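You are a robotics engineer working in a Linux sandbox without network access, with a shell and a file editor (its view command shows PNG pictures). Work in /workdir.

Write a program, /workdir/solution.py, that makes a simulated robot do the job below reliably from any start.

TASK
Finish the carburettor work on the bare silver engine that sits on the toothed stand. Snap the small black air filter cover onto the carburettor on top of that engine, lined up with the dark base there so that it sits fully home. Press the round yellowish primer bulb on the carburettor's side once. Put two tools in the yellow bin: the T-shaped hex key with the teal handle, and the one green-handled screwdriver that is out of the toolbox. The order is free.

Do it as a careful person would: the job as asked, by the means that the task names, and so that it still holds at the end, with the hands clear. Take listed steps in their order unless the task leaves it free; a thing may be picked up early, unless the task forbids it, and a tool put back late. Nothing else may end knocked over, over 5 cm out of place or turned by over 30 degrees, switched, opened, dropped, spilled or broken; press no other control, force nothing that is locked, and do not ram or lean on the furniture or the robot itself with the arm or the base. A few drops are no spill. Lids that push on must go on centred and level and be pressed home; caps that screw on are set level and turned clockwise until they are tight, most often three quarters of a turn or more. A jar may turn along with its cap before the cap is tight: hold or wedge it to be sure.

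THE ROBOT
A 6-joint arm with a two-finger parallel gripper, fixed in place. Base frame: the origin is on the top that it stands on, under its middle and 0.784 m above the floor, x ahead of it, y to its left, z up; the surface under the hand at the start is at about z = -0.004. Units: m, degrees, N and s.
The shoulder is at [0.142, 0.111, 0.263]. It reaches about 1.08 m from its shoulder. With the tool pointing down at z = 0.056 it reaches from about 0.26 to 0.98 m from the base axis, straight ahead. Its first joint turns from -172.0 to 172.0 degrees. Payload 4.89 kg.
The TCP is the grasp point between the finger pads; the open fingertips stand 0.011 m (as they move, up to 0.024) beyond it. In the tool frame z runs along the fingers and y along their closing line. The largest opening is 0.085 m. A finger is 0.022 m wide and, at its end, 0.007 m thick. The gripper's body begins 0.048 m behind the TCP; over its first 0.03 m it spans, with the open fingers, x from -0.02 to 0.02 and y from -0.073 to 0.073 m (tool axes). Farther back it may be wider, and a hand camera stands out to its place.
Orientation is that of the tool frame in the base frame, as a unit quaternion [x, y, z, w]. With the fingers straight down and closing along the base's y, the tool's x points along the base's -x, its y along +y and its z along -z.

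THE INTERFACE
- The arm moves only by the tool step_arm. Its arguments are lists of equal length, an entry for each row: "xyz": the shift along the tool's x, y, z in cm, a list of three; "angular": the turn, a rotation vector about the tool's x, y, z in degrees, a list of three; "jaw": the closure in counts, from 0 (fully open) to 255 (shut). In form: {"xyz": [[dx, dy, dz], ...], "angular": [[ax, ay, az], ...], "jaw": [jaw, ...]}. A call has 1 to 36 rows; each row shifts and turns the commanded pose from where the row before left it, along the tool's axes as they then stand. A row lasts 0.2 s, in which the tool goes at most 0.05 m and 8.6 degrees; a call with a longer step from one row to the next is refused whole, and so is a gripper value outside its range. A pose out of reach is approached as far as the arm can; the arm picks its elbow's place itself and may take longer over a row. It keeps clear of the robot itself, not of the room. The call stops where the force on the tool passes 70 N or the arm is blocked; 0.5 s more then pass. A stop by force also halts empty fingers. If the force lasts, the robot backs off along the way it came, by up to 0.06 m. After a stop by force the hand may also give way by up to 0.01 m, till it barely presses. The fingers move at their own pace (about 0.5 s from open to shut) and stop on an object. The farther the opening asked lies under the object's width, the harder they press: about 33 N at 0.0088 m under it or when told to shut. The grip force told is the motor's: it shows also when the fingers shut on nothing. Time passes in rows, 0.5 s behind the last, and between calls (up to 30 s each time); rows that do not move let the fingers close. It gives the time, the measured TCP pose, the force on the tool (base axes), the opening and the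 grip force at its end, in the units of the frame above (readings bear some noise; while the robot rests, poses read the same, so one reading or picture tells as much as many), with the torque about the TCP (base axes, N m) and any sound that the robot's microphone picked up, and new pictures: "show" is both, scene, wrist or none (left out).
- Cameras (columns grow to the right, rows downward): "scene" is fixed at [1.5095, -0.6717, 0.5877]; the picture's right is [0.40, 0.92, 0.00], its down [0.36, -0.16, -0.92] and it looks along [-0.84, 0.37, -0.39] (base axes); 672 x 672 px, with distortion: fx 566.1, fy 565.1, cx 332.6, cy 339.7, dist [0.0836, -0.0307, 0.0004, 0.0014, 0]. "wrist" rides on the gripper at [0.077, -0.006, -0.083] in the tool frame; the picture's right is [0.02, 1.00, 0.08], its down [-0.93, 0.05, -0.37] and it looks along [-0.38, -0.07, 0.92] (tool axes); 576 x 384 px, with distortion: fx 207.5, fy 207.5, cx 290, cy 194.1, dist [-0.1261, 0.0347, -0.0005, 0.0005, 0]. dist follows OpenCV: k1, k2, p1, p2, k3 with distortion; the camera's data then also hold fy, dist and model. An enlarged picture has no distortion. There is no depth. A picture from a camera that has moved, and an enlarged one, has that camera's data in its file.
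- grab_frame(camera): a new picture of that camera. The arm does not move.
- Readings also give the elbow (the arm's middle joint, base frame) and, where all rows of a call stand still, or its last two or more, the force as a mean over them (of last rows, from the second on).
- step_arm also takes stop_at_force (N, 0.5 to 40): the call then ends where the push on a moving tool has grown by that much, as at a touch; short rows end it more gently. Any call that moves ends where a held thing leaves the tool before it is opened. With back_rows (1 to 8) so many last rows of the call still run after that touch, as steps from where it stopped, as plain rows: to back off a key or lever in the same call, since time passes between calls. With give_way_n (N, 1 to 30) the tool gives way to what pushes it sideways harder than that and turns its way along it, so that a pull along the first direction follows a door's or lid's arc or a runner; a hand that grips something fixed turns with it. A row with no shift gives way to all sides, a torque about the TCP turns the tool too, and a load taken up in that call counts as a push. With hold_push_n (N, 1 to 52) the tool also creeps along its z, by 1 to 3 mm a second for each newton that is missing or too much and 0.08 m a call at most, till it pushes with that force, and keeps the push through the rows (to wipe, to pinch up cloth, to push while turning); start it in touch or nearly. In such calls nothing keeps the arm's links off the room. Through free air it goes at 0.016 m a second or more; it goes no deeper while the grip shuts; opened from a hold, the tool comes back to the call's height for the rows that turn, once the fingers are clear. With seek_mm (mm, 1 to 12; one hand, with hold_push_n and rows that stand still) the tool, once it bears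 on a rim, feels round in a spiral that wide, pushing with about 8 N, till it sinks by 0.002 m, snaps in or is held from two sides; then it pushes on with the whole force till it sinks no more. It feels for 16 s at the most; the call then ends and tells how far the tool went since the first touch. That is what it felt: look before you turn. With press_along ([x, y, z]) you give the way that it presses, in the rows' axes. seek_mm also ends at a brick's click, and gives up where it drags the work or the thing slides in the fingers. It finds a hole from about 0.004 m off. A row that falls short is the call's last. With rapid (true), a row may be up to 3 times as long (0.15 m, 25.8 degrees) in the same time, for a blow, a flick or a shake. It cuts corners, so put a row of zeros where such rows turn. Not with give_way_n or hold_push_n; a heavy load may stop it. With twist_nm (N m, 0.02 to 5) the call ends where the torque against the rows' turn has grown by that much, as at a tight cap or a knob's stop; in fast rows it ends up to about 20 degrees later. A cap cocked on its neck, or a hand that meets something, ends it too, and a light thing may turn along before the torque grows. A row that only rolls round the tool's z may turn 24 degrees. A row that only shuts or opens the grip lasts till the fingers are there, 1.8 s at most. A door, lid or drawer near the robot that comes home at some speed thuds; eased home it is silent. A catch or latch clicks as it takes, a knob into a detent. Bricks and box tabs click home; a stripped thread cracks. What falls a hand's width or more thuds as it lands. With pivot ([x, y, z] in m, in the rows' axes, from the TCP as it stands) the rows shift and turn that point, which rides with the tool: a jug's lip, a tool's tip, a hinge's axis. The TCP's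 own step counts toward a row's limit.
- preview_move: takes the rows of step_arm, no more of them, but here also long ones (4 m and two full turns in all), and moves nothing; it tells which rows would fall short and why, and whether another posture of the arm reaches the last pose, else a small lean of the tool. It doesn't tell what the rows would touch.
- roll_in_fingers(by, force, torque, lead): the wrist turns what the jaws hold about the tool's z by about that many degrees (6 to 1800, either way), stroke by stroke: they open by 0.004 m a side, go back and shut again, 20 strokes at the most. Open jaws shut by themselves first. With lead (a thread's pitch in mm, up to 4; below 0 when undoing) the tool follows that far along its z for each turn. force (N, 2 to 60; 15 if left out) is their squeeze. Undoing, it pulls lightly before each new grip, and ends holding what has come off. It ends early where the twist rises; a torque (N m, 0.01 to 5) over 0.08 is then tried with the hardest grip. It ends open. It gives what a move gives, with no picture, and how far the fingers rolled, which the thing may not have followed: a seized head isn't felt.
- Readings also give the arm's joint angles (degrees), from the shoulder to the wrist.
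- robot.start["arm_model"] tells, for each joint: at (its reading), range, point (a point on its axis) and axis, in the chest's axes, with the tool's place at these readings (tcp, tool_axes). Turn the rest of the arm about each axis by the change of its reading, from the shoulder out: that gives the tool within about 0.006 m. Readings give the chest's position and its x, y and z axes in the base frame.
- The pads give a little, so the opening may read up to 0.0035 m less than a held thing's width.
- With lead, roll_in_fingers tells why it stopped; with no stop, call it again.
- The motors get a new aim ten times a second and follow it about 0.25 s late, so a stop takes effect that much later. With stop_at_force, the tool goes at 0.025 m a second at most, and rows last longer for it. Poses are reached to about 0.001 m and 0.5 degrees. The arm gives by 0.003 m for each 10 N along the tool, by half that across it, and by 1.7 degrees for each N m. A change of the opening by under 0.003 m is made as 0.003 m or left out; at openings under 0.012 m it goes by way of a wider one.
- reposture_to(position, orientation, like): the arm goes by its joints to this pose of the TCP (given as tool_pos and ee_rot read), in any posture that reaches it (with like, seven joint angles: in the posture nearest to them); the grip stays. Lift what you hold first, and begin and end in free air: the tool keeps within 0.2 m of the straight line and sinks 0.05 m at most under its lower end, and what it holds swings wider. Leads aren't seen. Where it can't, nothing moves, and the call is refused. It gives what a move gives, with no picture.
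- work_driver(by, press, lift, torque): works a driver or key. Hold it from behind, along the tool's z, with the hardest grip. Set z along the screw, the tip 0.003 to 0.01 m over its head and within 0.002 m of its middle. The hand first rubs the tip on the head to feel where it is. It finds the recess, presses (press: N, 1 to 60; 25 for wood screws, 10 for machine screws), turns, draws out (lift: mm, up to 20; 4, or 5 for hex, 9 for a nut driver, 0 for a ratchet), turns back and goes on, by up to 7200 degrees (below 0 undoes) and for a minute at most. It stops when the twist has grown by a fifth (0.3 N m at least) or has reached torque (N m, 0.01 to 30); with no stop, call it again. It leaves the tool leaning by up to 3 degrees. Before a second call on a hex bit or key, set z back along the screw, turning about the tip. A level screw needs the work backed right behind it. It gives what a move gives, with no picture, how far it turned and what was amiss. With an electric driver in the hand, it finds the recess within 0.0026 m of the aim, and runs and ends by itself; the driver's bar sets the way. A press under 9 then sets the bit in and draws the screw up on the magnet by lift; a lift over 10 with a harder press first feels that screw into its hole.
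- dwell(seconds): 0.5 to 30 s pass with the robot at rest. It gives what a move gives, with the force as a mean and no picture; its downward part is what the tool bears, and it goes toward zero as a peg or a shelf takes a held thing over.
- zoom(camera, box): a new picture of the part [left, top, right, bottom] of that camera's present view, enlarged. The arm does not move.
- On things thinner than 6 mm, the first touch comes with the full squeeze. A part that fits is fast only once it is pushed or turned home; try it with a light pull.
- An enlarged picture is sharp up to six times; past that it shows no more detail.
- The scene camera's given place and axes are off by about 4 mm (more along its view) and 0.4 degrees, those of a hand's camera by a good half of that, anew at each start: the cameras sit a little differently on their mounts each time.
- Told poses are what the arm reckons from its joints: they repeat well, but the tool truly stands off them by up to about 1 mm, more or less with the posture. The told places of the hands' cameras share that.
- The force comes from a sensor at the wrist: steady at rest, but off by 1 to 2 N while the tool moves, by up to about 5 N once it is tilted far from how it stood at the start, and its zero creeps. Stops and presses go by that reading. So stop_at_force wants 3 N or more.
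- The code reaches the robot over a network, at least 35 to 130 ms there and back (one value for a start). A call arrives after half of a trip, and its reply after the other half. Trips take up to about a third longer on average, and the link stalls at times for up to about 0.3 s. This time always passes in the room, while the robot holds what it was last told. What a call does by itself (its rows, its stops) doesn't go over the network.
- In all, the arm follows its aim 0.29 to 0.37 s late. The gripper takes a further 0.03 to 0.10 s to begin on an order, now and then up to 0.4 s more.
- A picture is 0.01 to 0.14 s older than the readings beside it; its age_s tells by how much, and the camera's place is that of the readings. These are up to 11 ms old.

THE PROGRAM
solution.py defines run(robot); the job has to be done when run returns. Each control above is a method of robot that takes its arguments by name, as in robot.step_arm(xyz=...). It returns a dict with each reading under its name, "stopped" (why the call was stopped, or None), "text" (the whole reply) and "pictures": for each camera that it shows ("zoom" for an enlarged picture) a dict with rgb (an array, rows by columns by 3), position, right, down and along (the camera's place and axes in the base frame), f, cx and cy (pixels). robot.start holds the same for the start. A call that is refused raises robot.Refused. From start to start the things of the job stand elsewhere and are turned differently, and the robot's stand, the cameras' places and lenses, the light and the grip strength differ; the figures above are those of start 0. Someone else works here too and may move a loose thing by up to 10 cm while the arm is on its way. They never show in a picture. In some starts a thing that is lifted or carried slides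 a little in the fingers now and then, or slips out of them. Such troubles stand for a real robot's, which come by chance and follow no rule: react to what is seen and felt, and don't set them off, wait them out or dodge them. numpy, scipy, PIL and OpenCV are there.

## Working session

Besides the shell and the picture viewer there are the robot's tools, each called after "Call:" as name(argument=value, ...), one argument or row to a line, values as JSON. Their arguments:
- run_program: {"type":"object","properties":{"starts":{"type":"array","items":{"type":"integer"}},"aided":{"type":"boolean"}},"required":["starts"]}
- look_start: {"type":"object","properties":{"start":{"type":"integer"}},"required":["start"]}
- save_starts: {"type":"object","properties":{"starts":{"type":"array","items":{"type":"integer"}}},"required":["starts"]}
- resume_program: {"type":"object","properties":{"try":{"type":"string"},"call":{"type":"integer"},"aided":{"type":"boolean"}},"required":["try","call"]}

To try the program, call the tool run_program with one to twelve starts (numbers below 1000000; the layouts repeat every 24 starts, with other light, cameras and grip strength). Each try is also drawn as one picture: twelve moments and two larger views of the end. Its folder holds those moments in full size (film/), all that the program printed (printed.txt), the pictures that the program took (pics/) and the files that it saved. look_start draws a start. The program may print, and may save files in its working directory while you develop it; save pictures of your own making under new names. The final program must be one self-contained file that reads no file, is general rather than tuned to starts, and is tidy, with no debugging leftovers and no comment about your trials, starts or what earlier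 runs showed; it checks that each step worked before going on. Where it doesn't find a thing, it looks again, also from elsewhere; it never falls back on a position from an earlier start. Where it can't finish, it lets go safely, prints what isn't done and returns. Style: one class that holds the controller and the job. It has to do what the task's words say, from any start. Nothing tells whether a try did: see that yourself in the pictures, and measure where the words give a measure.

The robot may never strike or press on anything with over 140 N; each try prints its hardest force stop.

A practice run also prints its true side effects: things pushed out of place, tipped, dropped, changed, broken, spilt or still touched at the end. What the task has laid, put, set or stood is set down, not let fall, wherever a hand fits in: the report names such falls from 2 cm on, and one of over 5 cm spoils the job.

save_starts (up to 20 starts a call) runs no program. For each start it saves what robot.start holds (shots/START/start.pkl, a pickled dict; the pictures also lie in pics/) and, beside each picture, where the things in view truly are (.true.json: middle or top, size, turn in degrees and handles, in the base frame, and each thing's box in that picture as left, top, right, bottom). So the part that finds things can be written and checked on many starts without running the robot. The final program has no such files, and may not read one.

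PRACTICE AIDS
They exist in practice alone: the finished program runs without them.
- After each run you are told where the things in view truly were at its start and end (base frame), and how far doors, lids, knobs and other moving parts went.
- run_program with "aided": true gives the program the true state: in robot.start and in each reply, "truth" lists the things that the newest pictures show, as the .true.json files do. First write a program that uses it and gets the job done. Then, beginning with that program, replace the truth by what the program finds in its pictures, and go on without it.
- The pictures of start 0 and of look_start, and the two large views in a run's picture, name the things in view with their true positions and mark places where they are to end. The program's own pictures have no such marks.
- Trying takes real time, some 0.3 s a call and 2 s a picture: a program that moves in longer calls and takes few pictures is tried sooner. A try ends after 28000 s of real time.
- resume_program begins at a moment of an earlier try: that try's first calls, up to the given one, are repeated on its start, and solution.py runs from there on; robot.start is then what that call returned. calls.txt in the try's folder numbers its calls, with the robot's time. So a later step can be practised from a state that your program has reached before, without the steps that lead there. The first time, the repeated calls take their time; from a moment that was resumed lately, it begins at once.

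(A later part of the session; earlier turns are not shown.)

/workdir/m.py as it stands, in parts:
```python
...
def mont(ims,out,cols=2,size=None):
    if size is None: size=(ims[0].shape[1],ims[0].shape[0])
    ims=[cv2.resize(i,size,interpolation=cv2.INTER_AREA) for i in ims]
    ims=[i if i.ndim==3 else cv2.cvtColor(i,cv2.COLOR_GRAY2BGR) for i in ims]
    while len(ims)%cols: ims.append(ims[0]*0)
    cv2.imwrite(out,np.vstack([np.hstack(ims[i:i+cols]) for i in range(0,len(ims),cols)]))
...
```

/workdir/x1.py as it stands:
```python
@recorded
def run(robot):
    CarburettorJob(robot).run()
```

View /workdir/runs/078_start361/film.png

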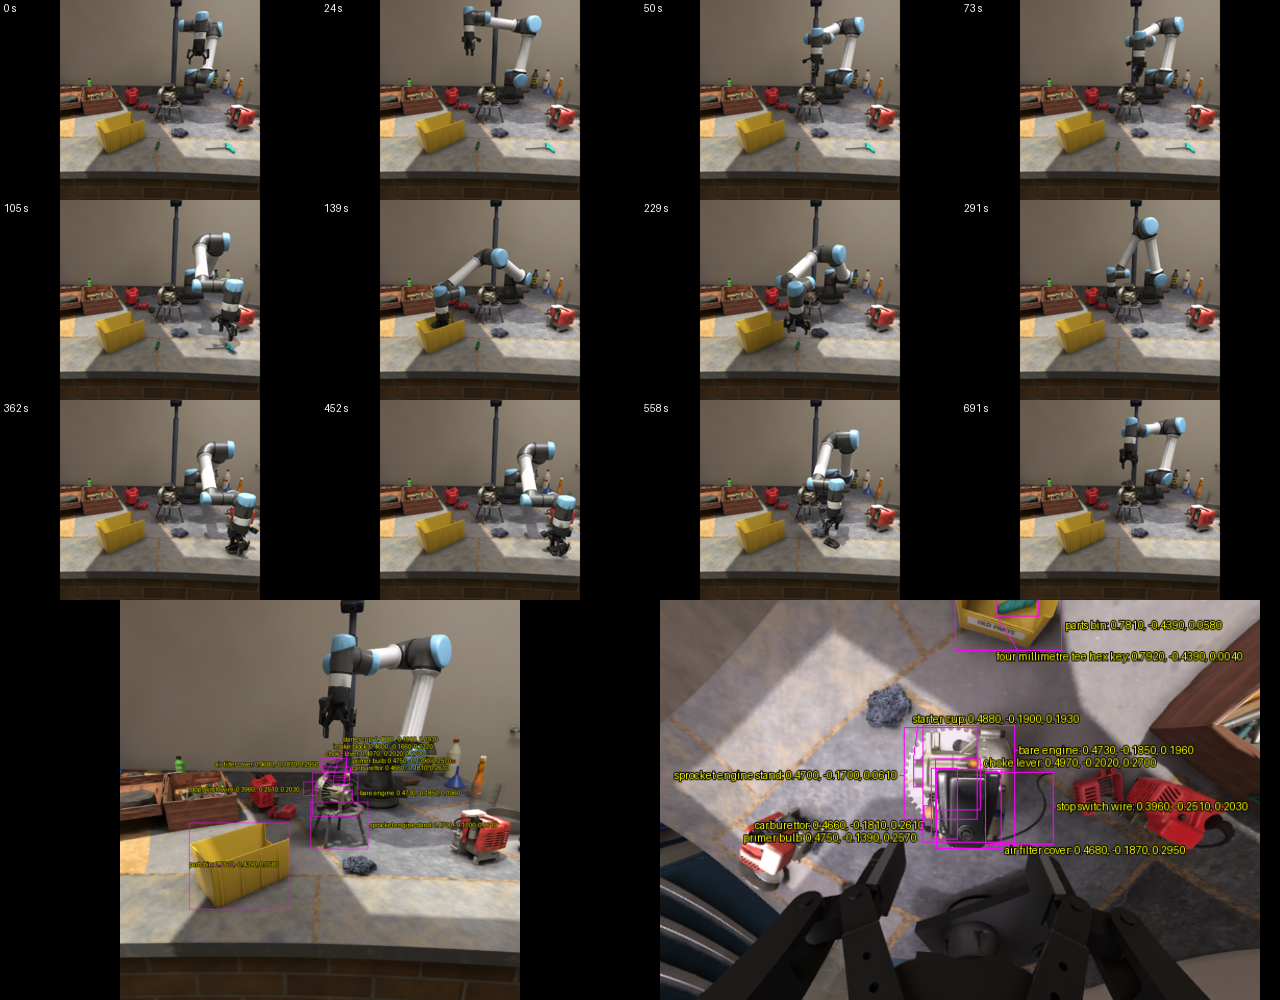

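```bash
cd /workdir && cat m.py; python - <<'E'
import cv2
from m import mont
ims=[]
for n in [157,160,183,185,211,239,241,262,265,289,291,312,315,336,338,359,361]:
    im=cv2.imread(f'runs/078_start361/pics/{n:03d}_zoom.png'); im=cv2.resize(im,(390,260)); cv2.putText(im,str(n),(5,20),0,0.7,(255,0,255),2); ims.append(im)
mont(ims,'v/a.png',4)
E
cat mk.sh; cat src/x1.py; cat lg.sh; cat trk.py; cat dev.py
```

```text
import sys,cv2,numpy as np,pickle
def load(f):
    if f.endswith('.pkl'):
        d=pickle.load(open(f,'rb')); d=d.get('pictures',d)
        p=d if 'rgb' in d else list(d.values())[-1]
        return p['rgb'][...,::-1].copy()
    return cv2.imread(f)
def mont(ims,out,cols=2,size=None):
    if size is None: size=(ims[0].shape[1],ims[0].shape[0])
    ims=[cv2.resize(i,size,interpolation=cv2.INTER_AREA) for i in ims]
    ims=[i if i.ndim==3 else cv2.cvtColor(i,cv2.COLOR_GRAY2BGR) for i in ims]
    while len(ims)%cols: ims.append(ims[0]*0)
    cv2.imwrite(out,np.vstack([np.hstack(ims[i:i+cols]) for i in range(0,len(ims),cols)]))
if __name__=='__main__':
    cols=int(sys.argv[1]); g=float(sys.argv[2]); ims=[]
    for f in sys.argv[3:]:
        i=load(f); i=(255*(i/255.)**g).astype(np.uint8); cv2.putText(i,f[-28:],(5,15),0,0.5,(0,255,255),1); ims.append(i)
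    mont(ims,'/workdir/v/a.png',cols,None if cols<=3 else (1728//cols,1152//cols))
#!/bin/bash
# usage: mk.sh [main-file]
cd /workdir; cat src/[a-w]_*.py src/y_log.py ${1:-src/z_main.py} > solution.py; python -c "import ast;ast.parse(open('solution.py').read())"
#!/bin/bash
grep -v "push\|cover off\|check bin\|^  \|Traceback\|^$\|^Lookup" runs/$1_start$2/log.txt | sed 's/air filter cover/cov/;s/np.float64//;s/array//g' | cut -c1-${3:-110}
from dev import *
import sys
s=int(sys.argv[1]); R=Replay(s); a,b=(int(x) for x in sys.argv[2:4]); j=CarburettorJob(R)
N=dict(carb='carburettor',key='four millimetre tee hex key',drv='short green screwdriver',bin='parts bin',cov='air filter cover',eng='bare engine')
last={}
for i,(n,k,r) in enumerate(R.calls):
    if 'tool_pos' in r: j.read(r)
    if a<=i+1<=b and n!='step_arm':
        for q in sys.argv[4:]:
            t=tr(r,N.get(q,q))
            if t and last.get(q)!=(t['centre'],t.get('yaw')):
                last[q]=(t['centre'],t.get('yaw')); d=(np.array(t['centre'])-j.true_pos)@j.true_rot
                print(i+1,q,t['centre'],t.get('yaw'),t.get('tilt'),t.get('foot_top_z'),*(('in hand',(d*1000).round(1),j.width) if np.linalg.norm(d)<0.08 else ()))
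import pickle,glob,os,numpy as np,cv2,time
from m import mont
np.set_printoptions(suppress=True,precision=4,linewidth=200)
exec(''.join(open(f).read() for f in sorted(glob.glob('/workdir/src/[a-wy]_*.py'))))
def job(D):
    j=CarburettorJob(SimpleNamespace(start=D['start'])); return j
def data(s,run='*'):
    return pickle.load(open(sorted(glob.glob(f'/workdir/runs/{run}_start{s}/data.pkl'))[-1],'rb'))
def hmap(P,res=0.005,stat=np.maximum):
    H=np.full((int(1.5/res),int(1.8/res)),-1.0); i=((P[:,0]+0.2)/res).astype(int); k=((P[:,1]+1.2)/res).astype(int)
    ok=(i>=0)&(k>=0)&(i<H.shape[0])&(k<H.shape[1]); np.maximum.at(H,(i[ok],k[ok]),P[ok,2])
    im=cv2.applyColorMap(np.clip((H+0.03)/0.35*255,0,255).astype(np.uint8),cv2.COLORMAP_TURBO); im[H<-0.1]=0
    return im
class End(BaseException): pass
class Replay:
    Refused=KeyError
    def __init__(s,start,run='*',stop=10**9):
        f=sorted(glob.glob(f'/workdir/runs/{run}_start{start}/rec.pkl'))[-1]
        d=pickle.load(open(f,'rb')); s.start,s.calls,s.i,s.stop=d['start'],d['calls'],0,stop; Rec.n=0
    def __getattr__(s,name):
        def call(**kw):
            if s.i>=min(len(s.calls),s.stop): raise End()
            n,k,r=s.calls[s.i]; s.i+=1; Rec.n=s.i
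            if n!=name or (n=='step_arm' and (len(k['xyz'])!=len(kw['xyz']) or abs(np.array(k['xyz'])-kw['xyz']).max()>0.05)): print('DIVERGED at',s.i,n,name); raise End()
            return r
        return call
def old(start,run='*'):
    """namespace of the program as it ran"""
    f=sorted(glob.glob(f'/workdir/runs/{run}_start{start}/rec.pkl'))[-1].replace('rec.pkl','solution.py')
    ns={'mont':1}; exec(open(f).read(),ns); ns['Rec']=Rec; return ns
def state_at(R,j,n):
    """set the job's readings as they were at call n; returns that reply"""
    for c in R.calls[:n]:
        if 'tool_pos' in c[2]: last=c[2]
    j.read(last); j.pos,j.rot=j.true_pos,j.true_rot
    return R.calls[n-1][2]
def tr(r,name):
    for t in r.get('truth') or []:
        if t['name']==name: return t
def recal(R,j,ns,table):
    corners = block((-0.03, 0.03), (-0.03, 0.03), [0]); shots=[]; j.mount=np.zeros(6)
    for n in ns:
        r=state_at(R,j,n); c=tr(r,'carburettor'); v=j.hand_view(r['pictures']['zoom'])
        pose=fit_base(v,search_edges([v],BASE.marks,np.r_[c['centre'][:2],c['centre'][2]+0.018],0.02,0.001)[0])[0]
        shots.append((v,project(v,placed(corners,pose))))
    def misses(v):
        off = [(project(remounted(view, v[4:]), placed(corners, v[:4])) - pixels) * np.linalg.norm(view.pos - pose[:3]) / view.f for view, pixels in shots]
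        return np.r_[np.ravel(off) / 0.0003, v[4:] / [0.002, 0.002, 0.003, 0.004, 0.004, 0.004]]
    o = least_squares(misses, np.r_[pose, j.mount], loss="soft_l1", f_scale=2, x_scale=MM); print(o.status,o.nfev,o.cost); o = least_squares(misses, np.r_[pose, j.mount], x_scale=MM); best=o.x; print(o.status,o.nfev,o.cost,o.fun.round(1))
    j.mount=best[4:]; d=best[2]-BASE.height-table; j.mount[:3]+=d*j.eye_axes[2]; j.table=table
    print('mount',j.mount*1000,abs(misses(best)[:-6]).max(),d)
def upto(s,n,run='*'):
    """the job as it stood after call n, carried over to the present code"""
    ns=old(s,run); ns['log']=lambda *a:None; ns['print']=lambda *a:None
    R=Replay(s,run,stop=n); o=ns['CarburettorJob'](R)
    try: o.run()
    except End: pass
    j=CarburettorJob(R); j.__dict__.update(o.__dict__)
    if j.held: j.held.kind={k.name:k for k in (KEY,DRIVER,COVER,BIN)}[j.held.kind.name]
    return j
def keep(s,n,run='*'):
    """upto, cached"""
    f=f'/tmp/j{s}_{n}_{run}.pkl'
    if not os.path.exists(f):
        j=upto(s,n,run); pickle.dump({k:v for k,v in j.__dict__.items() if k!='robot'},open(f,'wb'))
    j=CarburettorJob(Replay(s,run)); j.__dict__.update(pickle.load(open(f,'rb')))
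    if j.held: j.held.kind={k.name:k for k in (KEY,DRIVER,COVER,BIN)}[j.held.kind.name]
    return j
def upto2(s,n,run='*'):
    """like upto, for any main"""
    ns=old(s,run); ns['log']=lambda *a:None; ns['print']=lambda *a:None
    R=Replay(s,run,stop=n); made=[]; C=ns['CarburettorJob']; init=C.__init__
    def grab(self,robot): made.append(self); init(self,robot)
    C.__init__=grab
    main=ns['run'].__closure__[0].cell_contents
    try: main(R)
    except End: pass
    j=CarburettorJob(R); j.__dict__.update(made[0].__dict__)
    if j.held: j.held.kind={k.name:k for k in (KEY,DRIVER,COVER,BIN)}[j.held.kind.name]
    return j
upto=upto2cat: src/x1.py: No such file or directory
```

View /workdir/v/a.png

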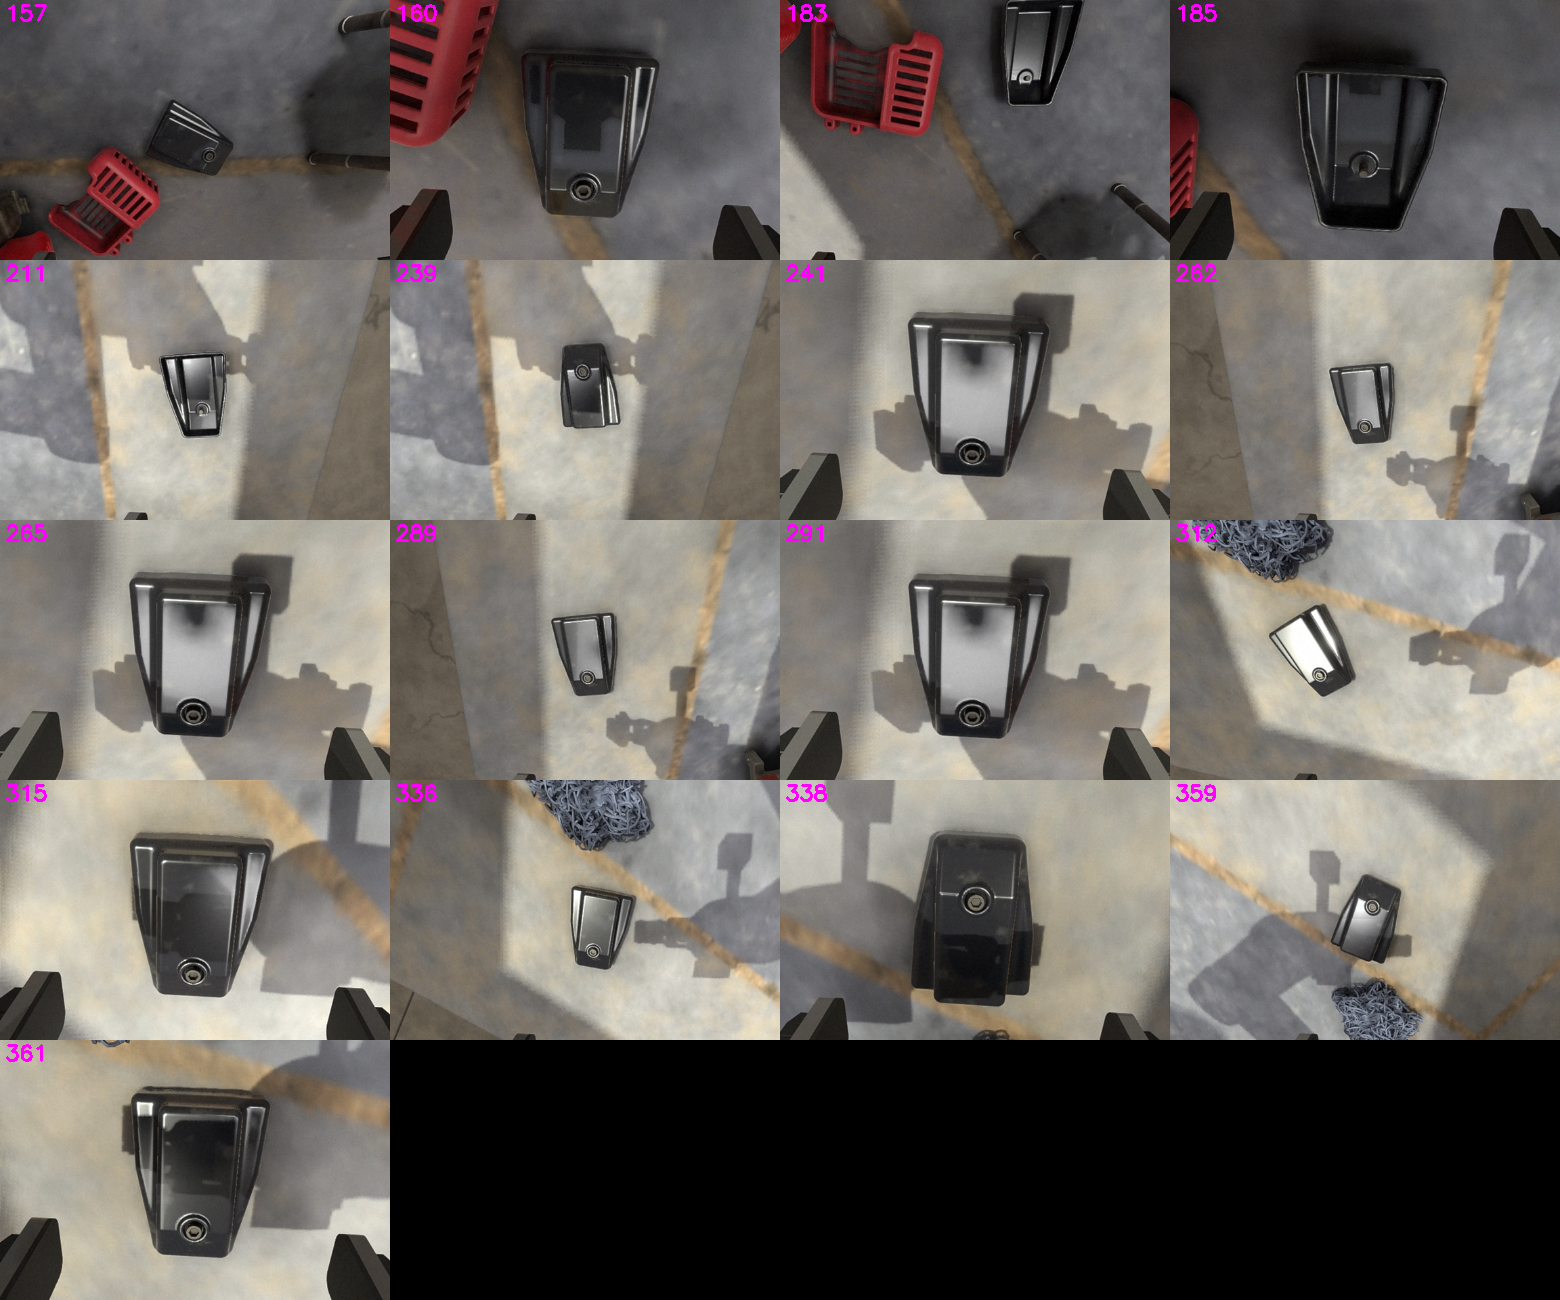

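```bash
cd /workdir && cmp solution.py runs/077_start348/solution.py && cmp solution.py runs/078_start371/solution.py && echo same; grep -n -E "truth|pickle|imwrite|open\(" solution.py
```

```text
same
```

View /workdir/runs/077_start357/film.png

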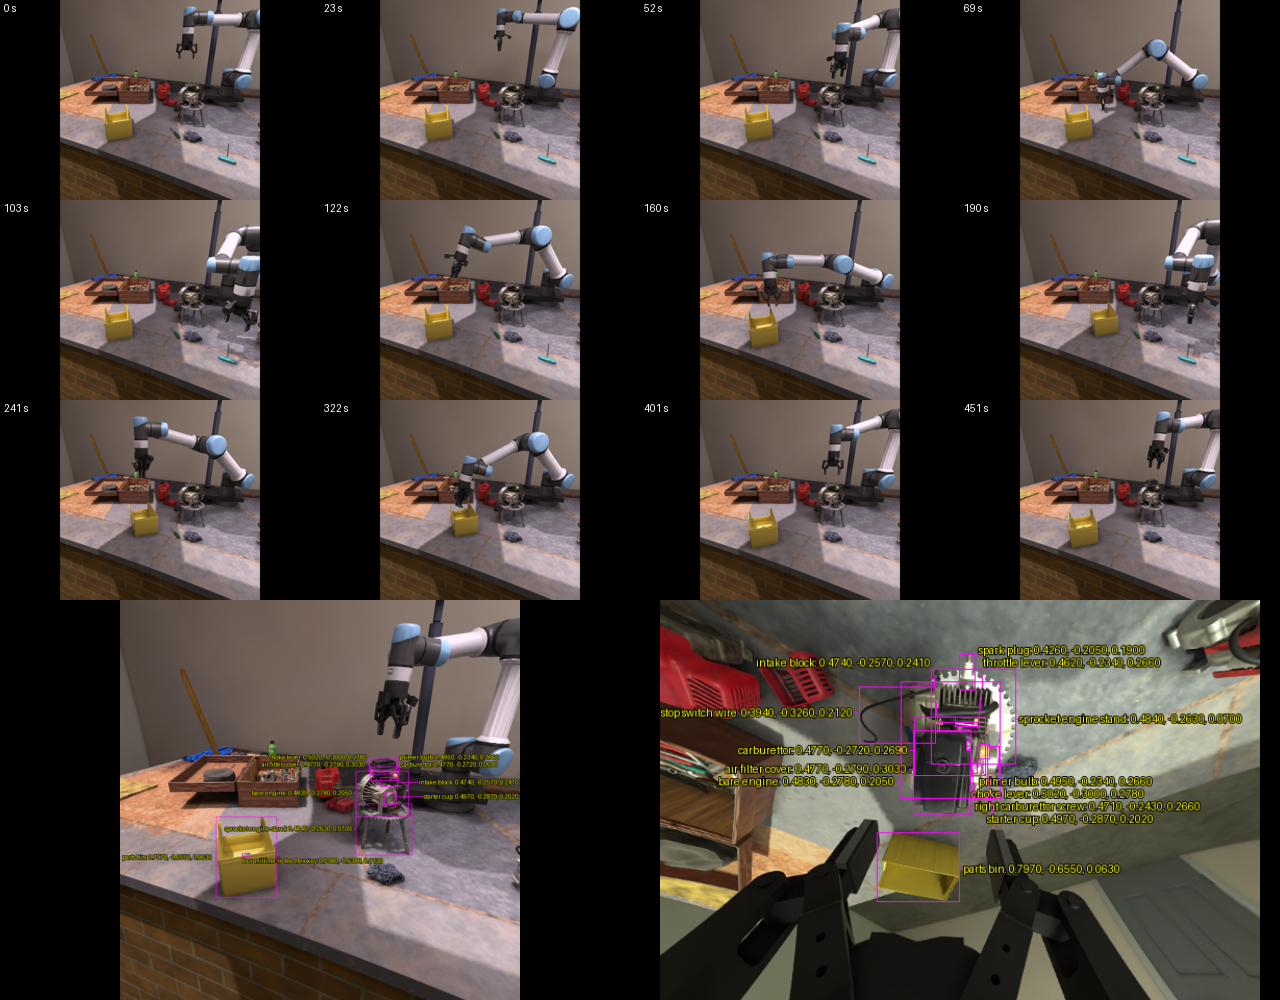

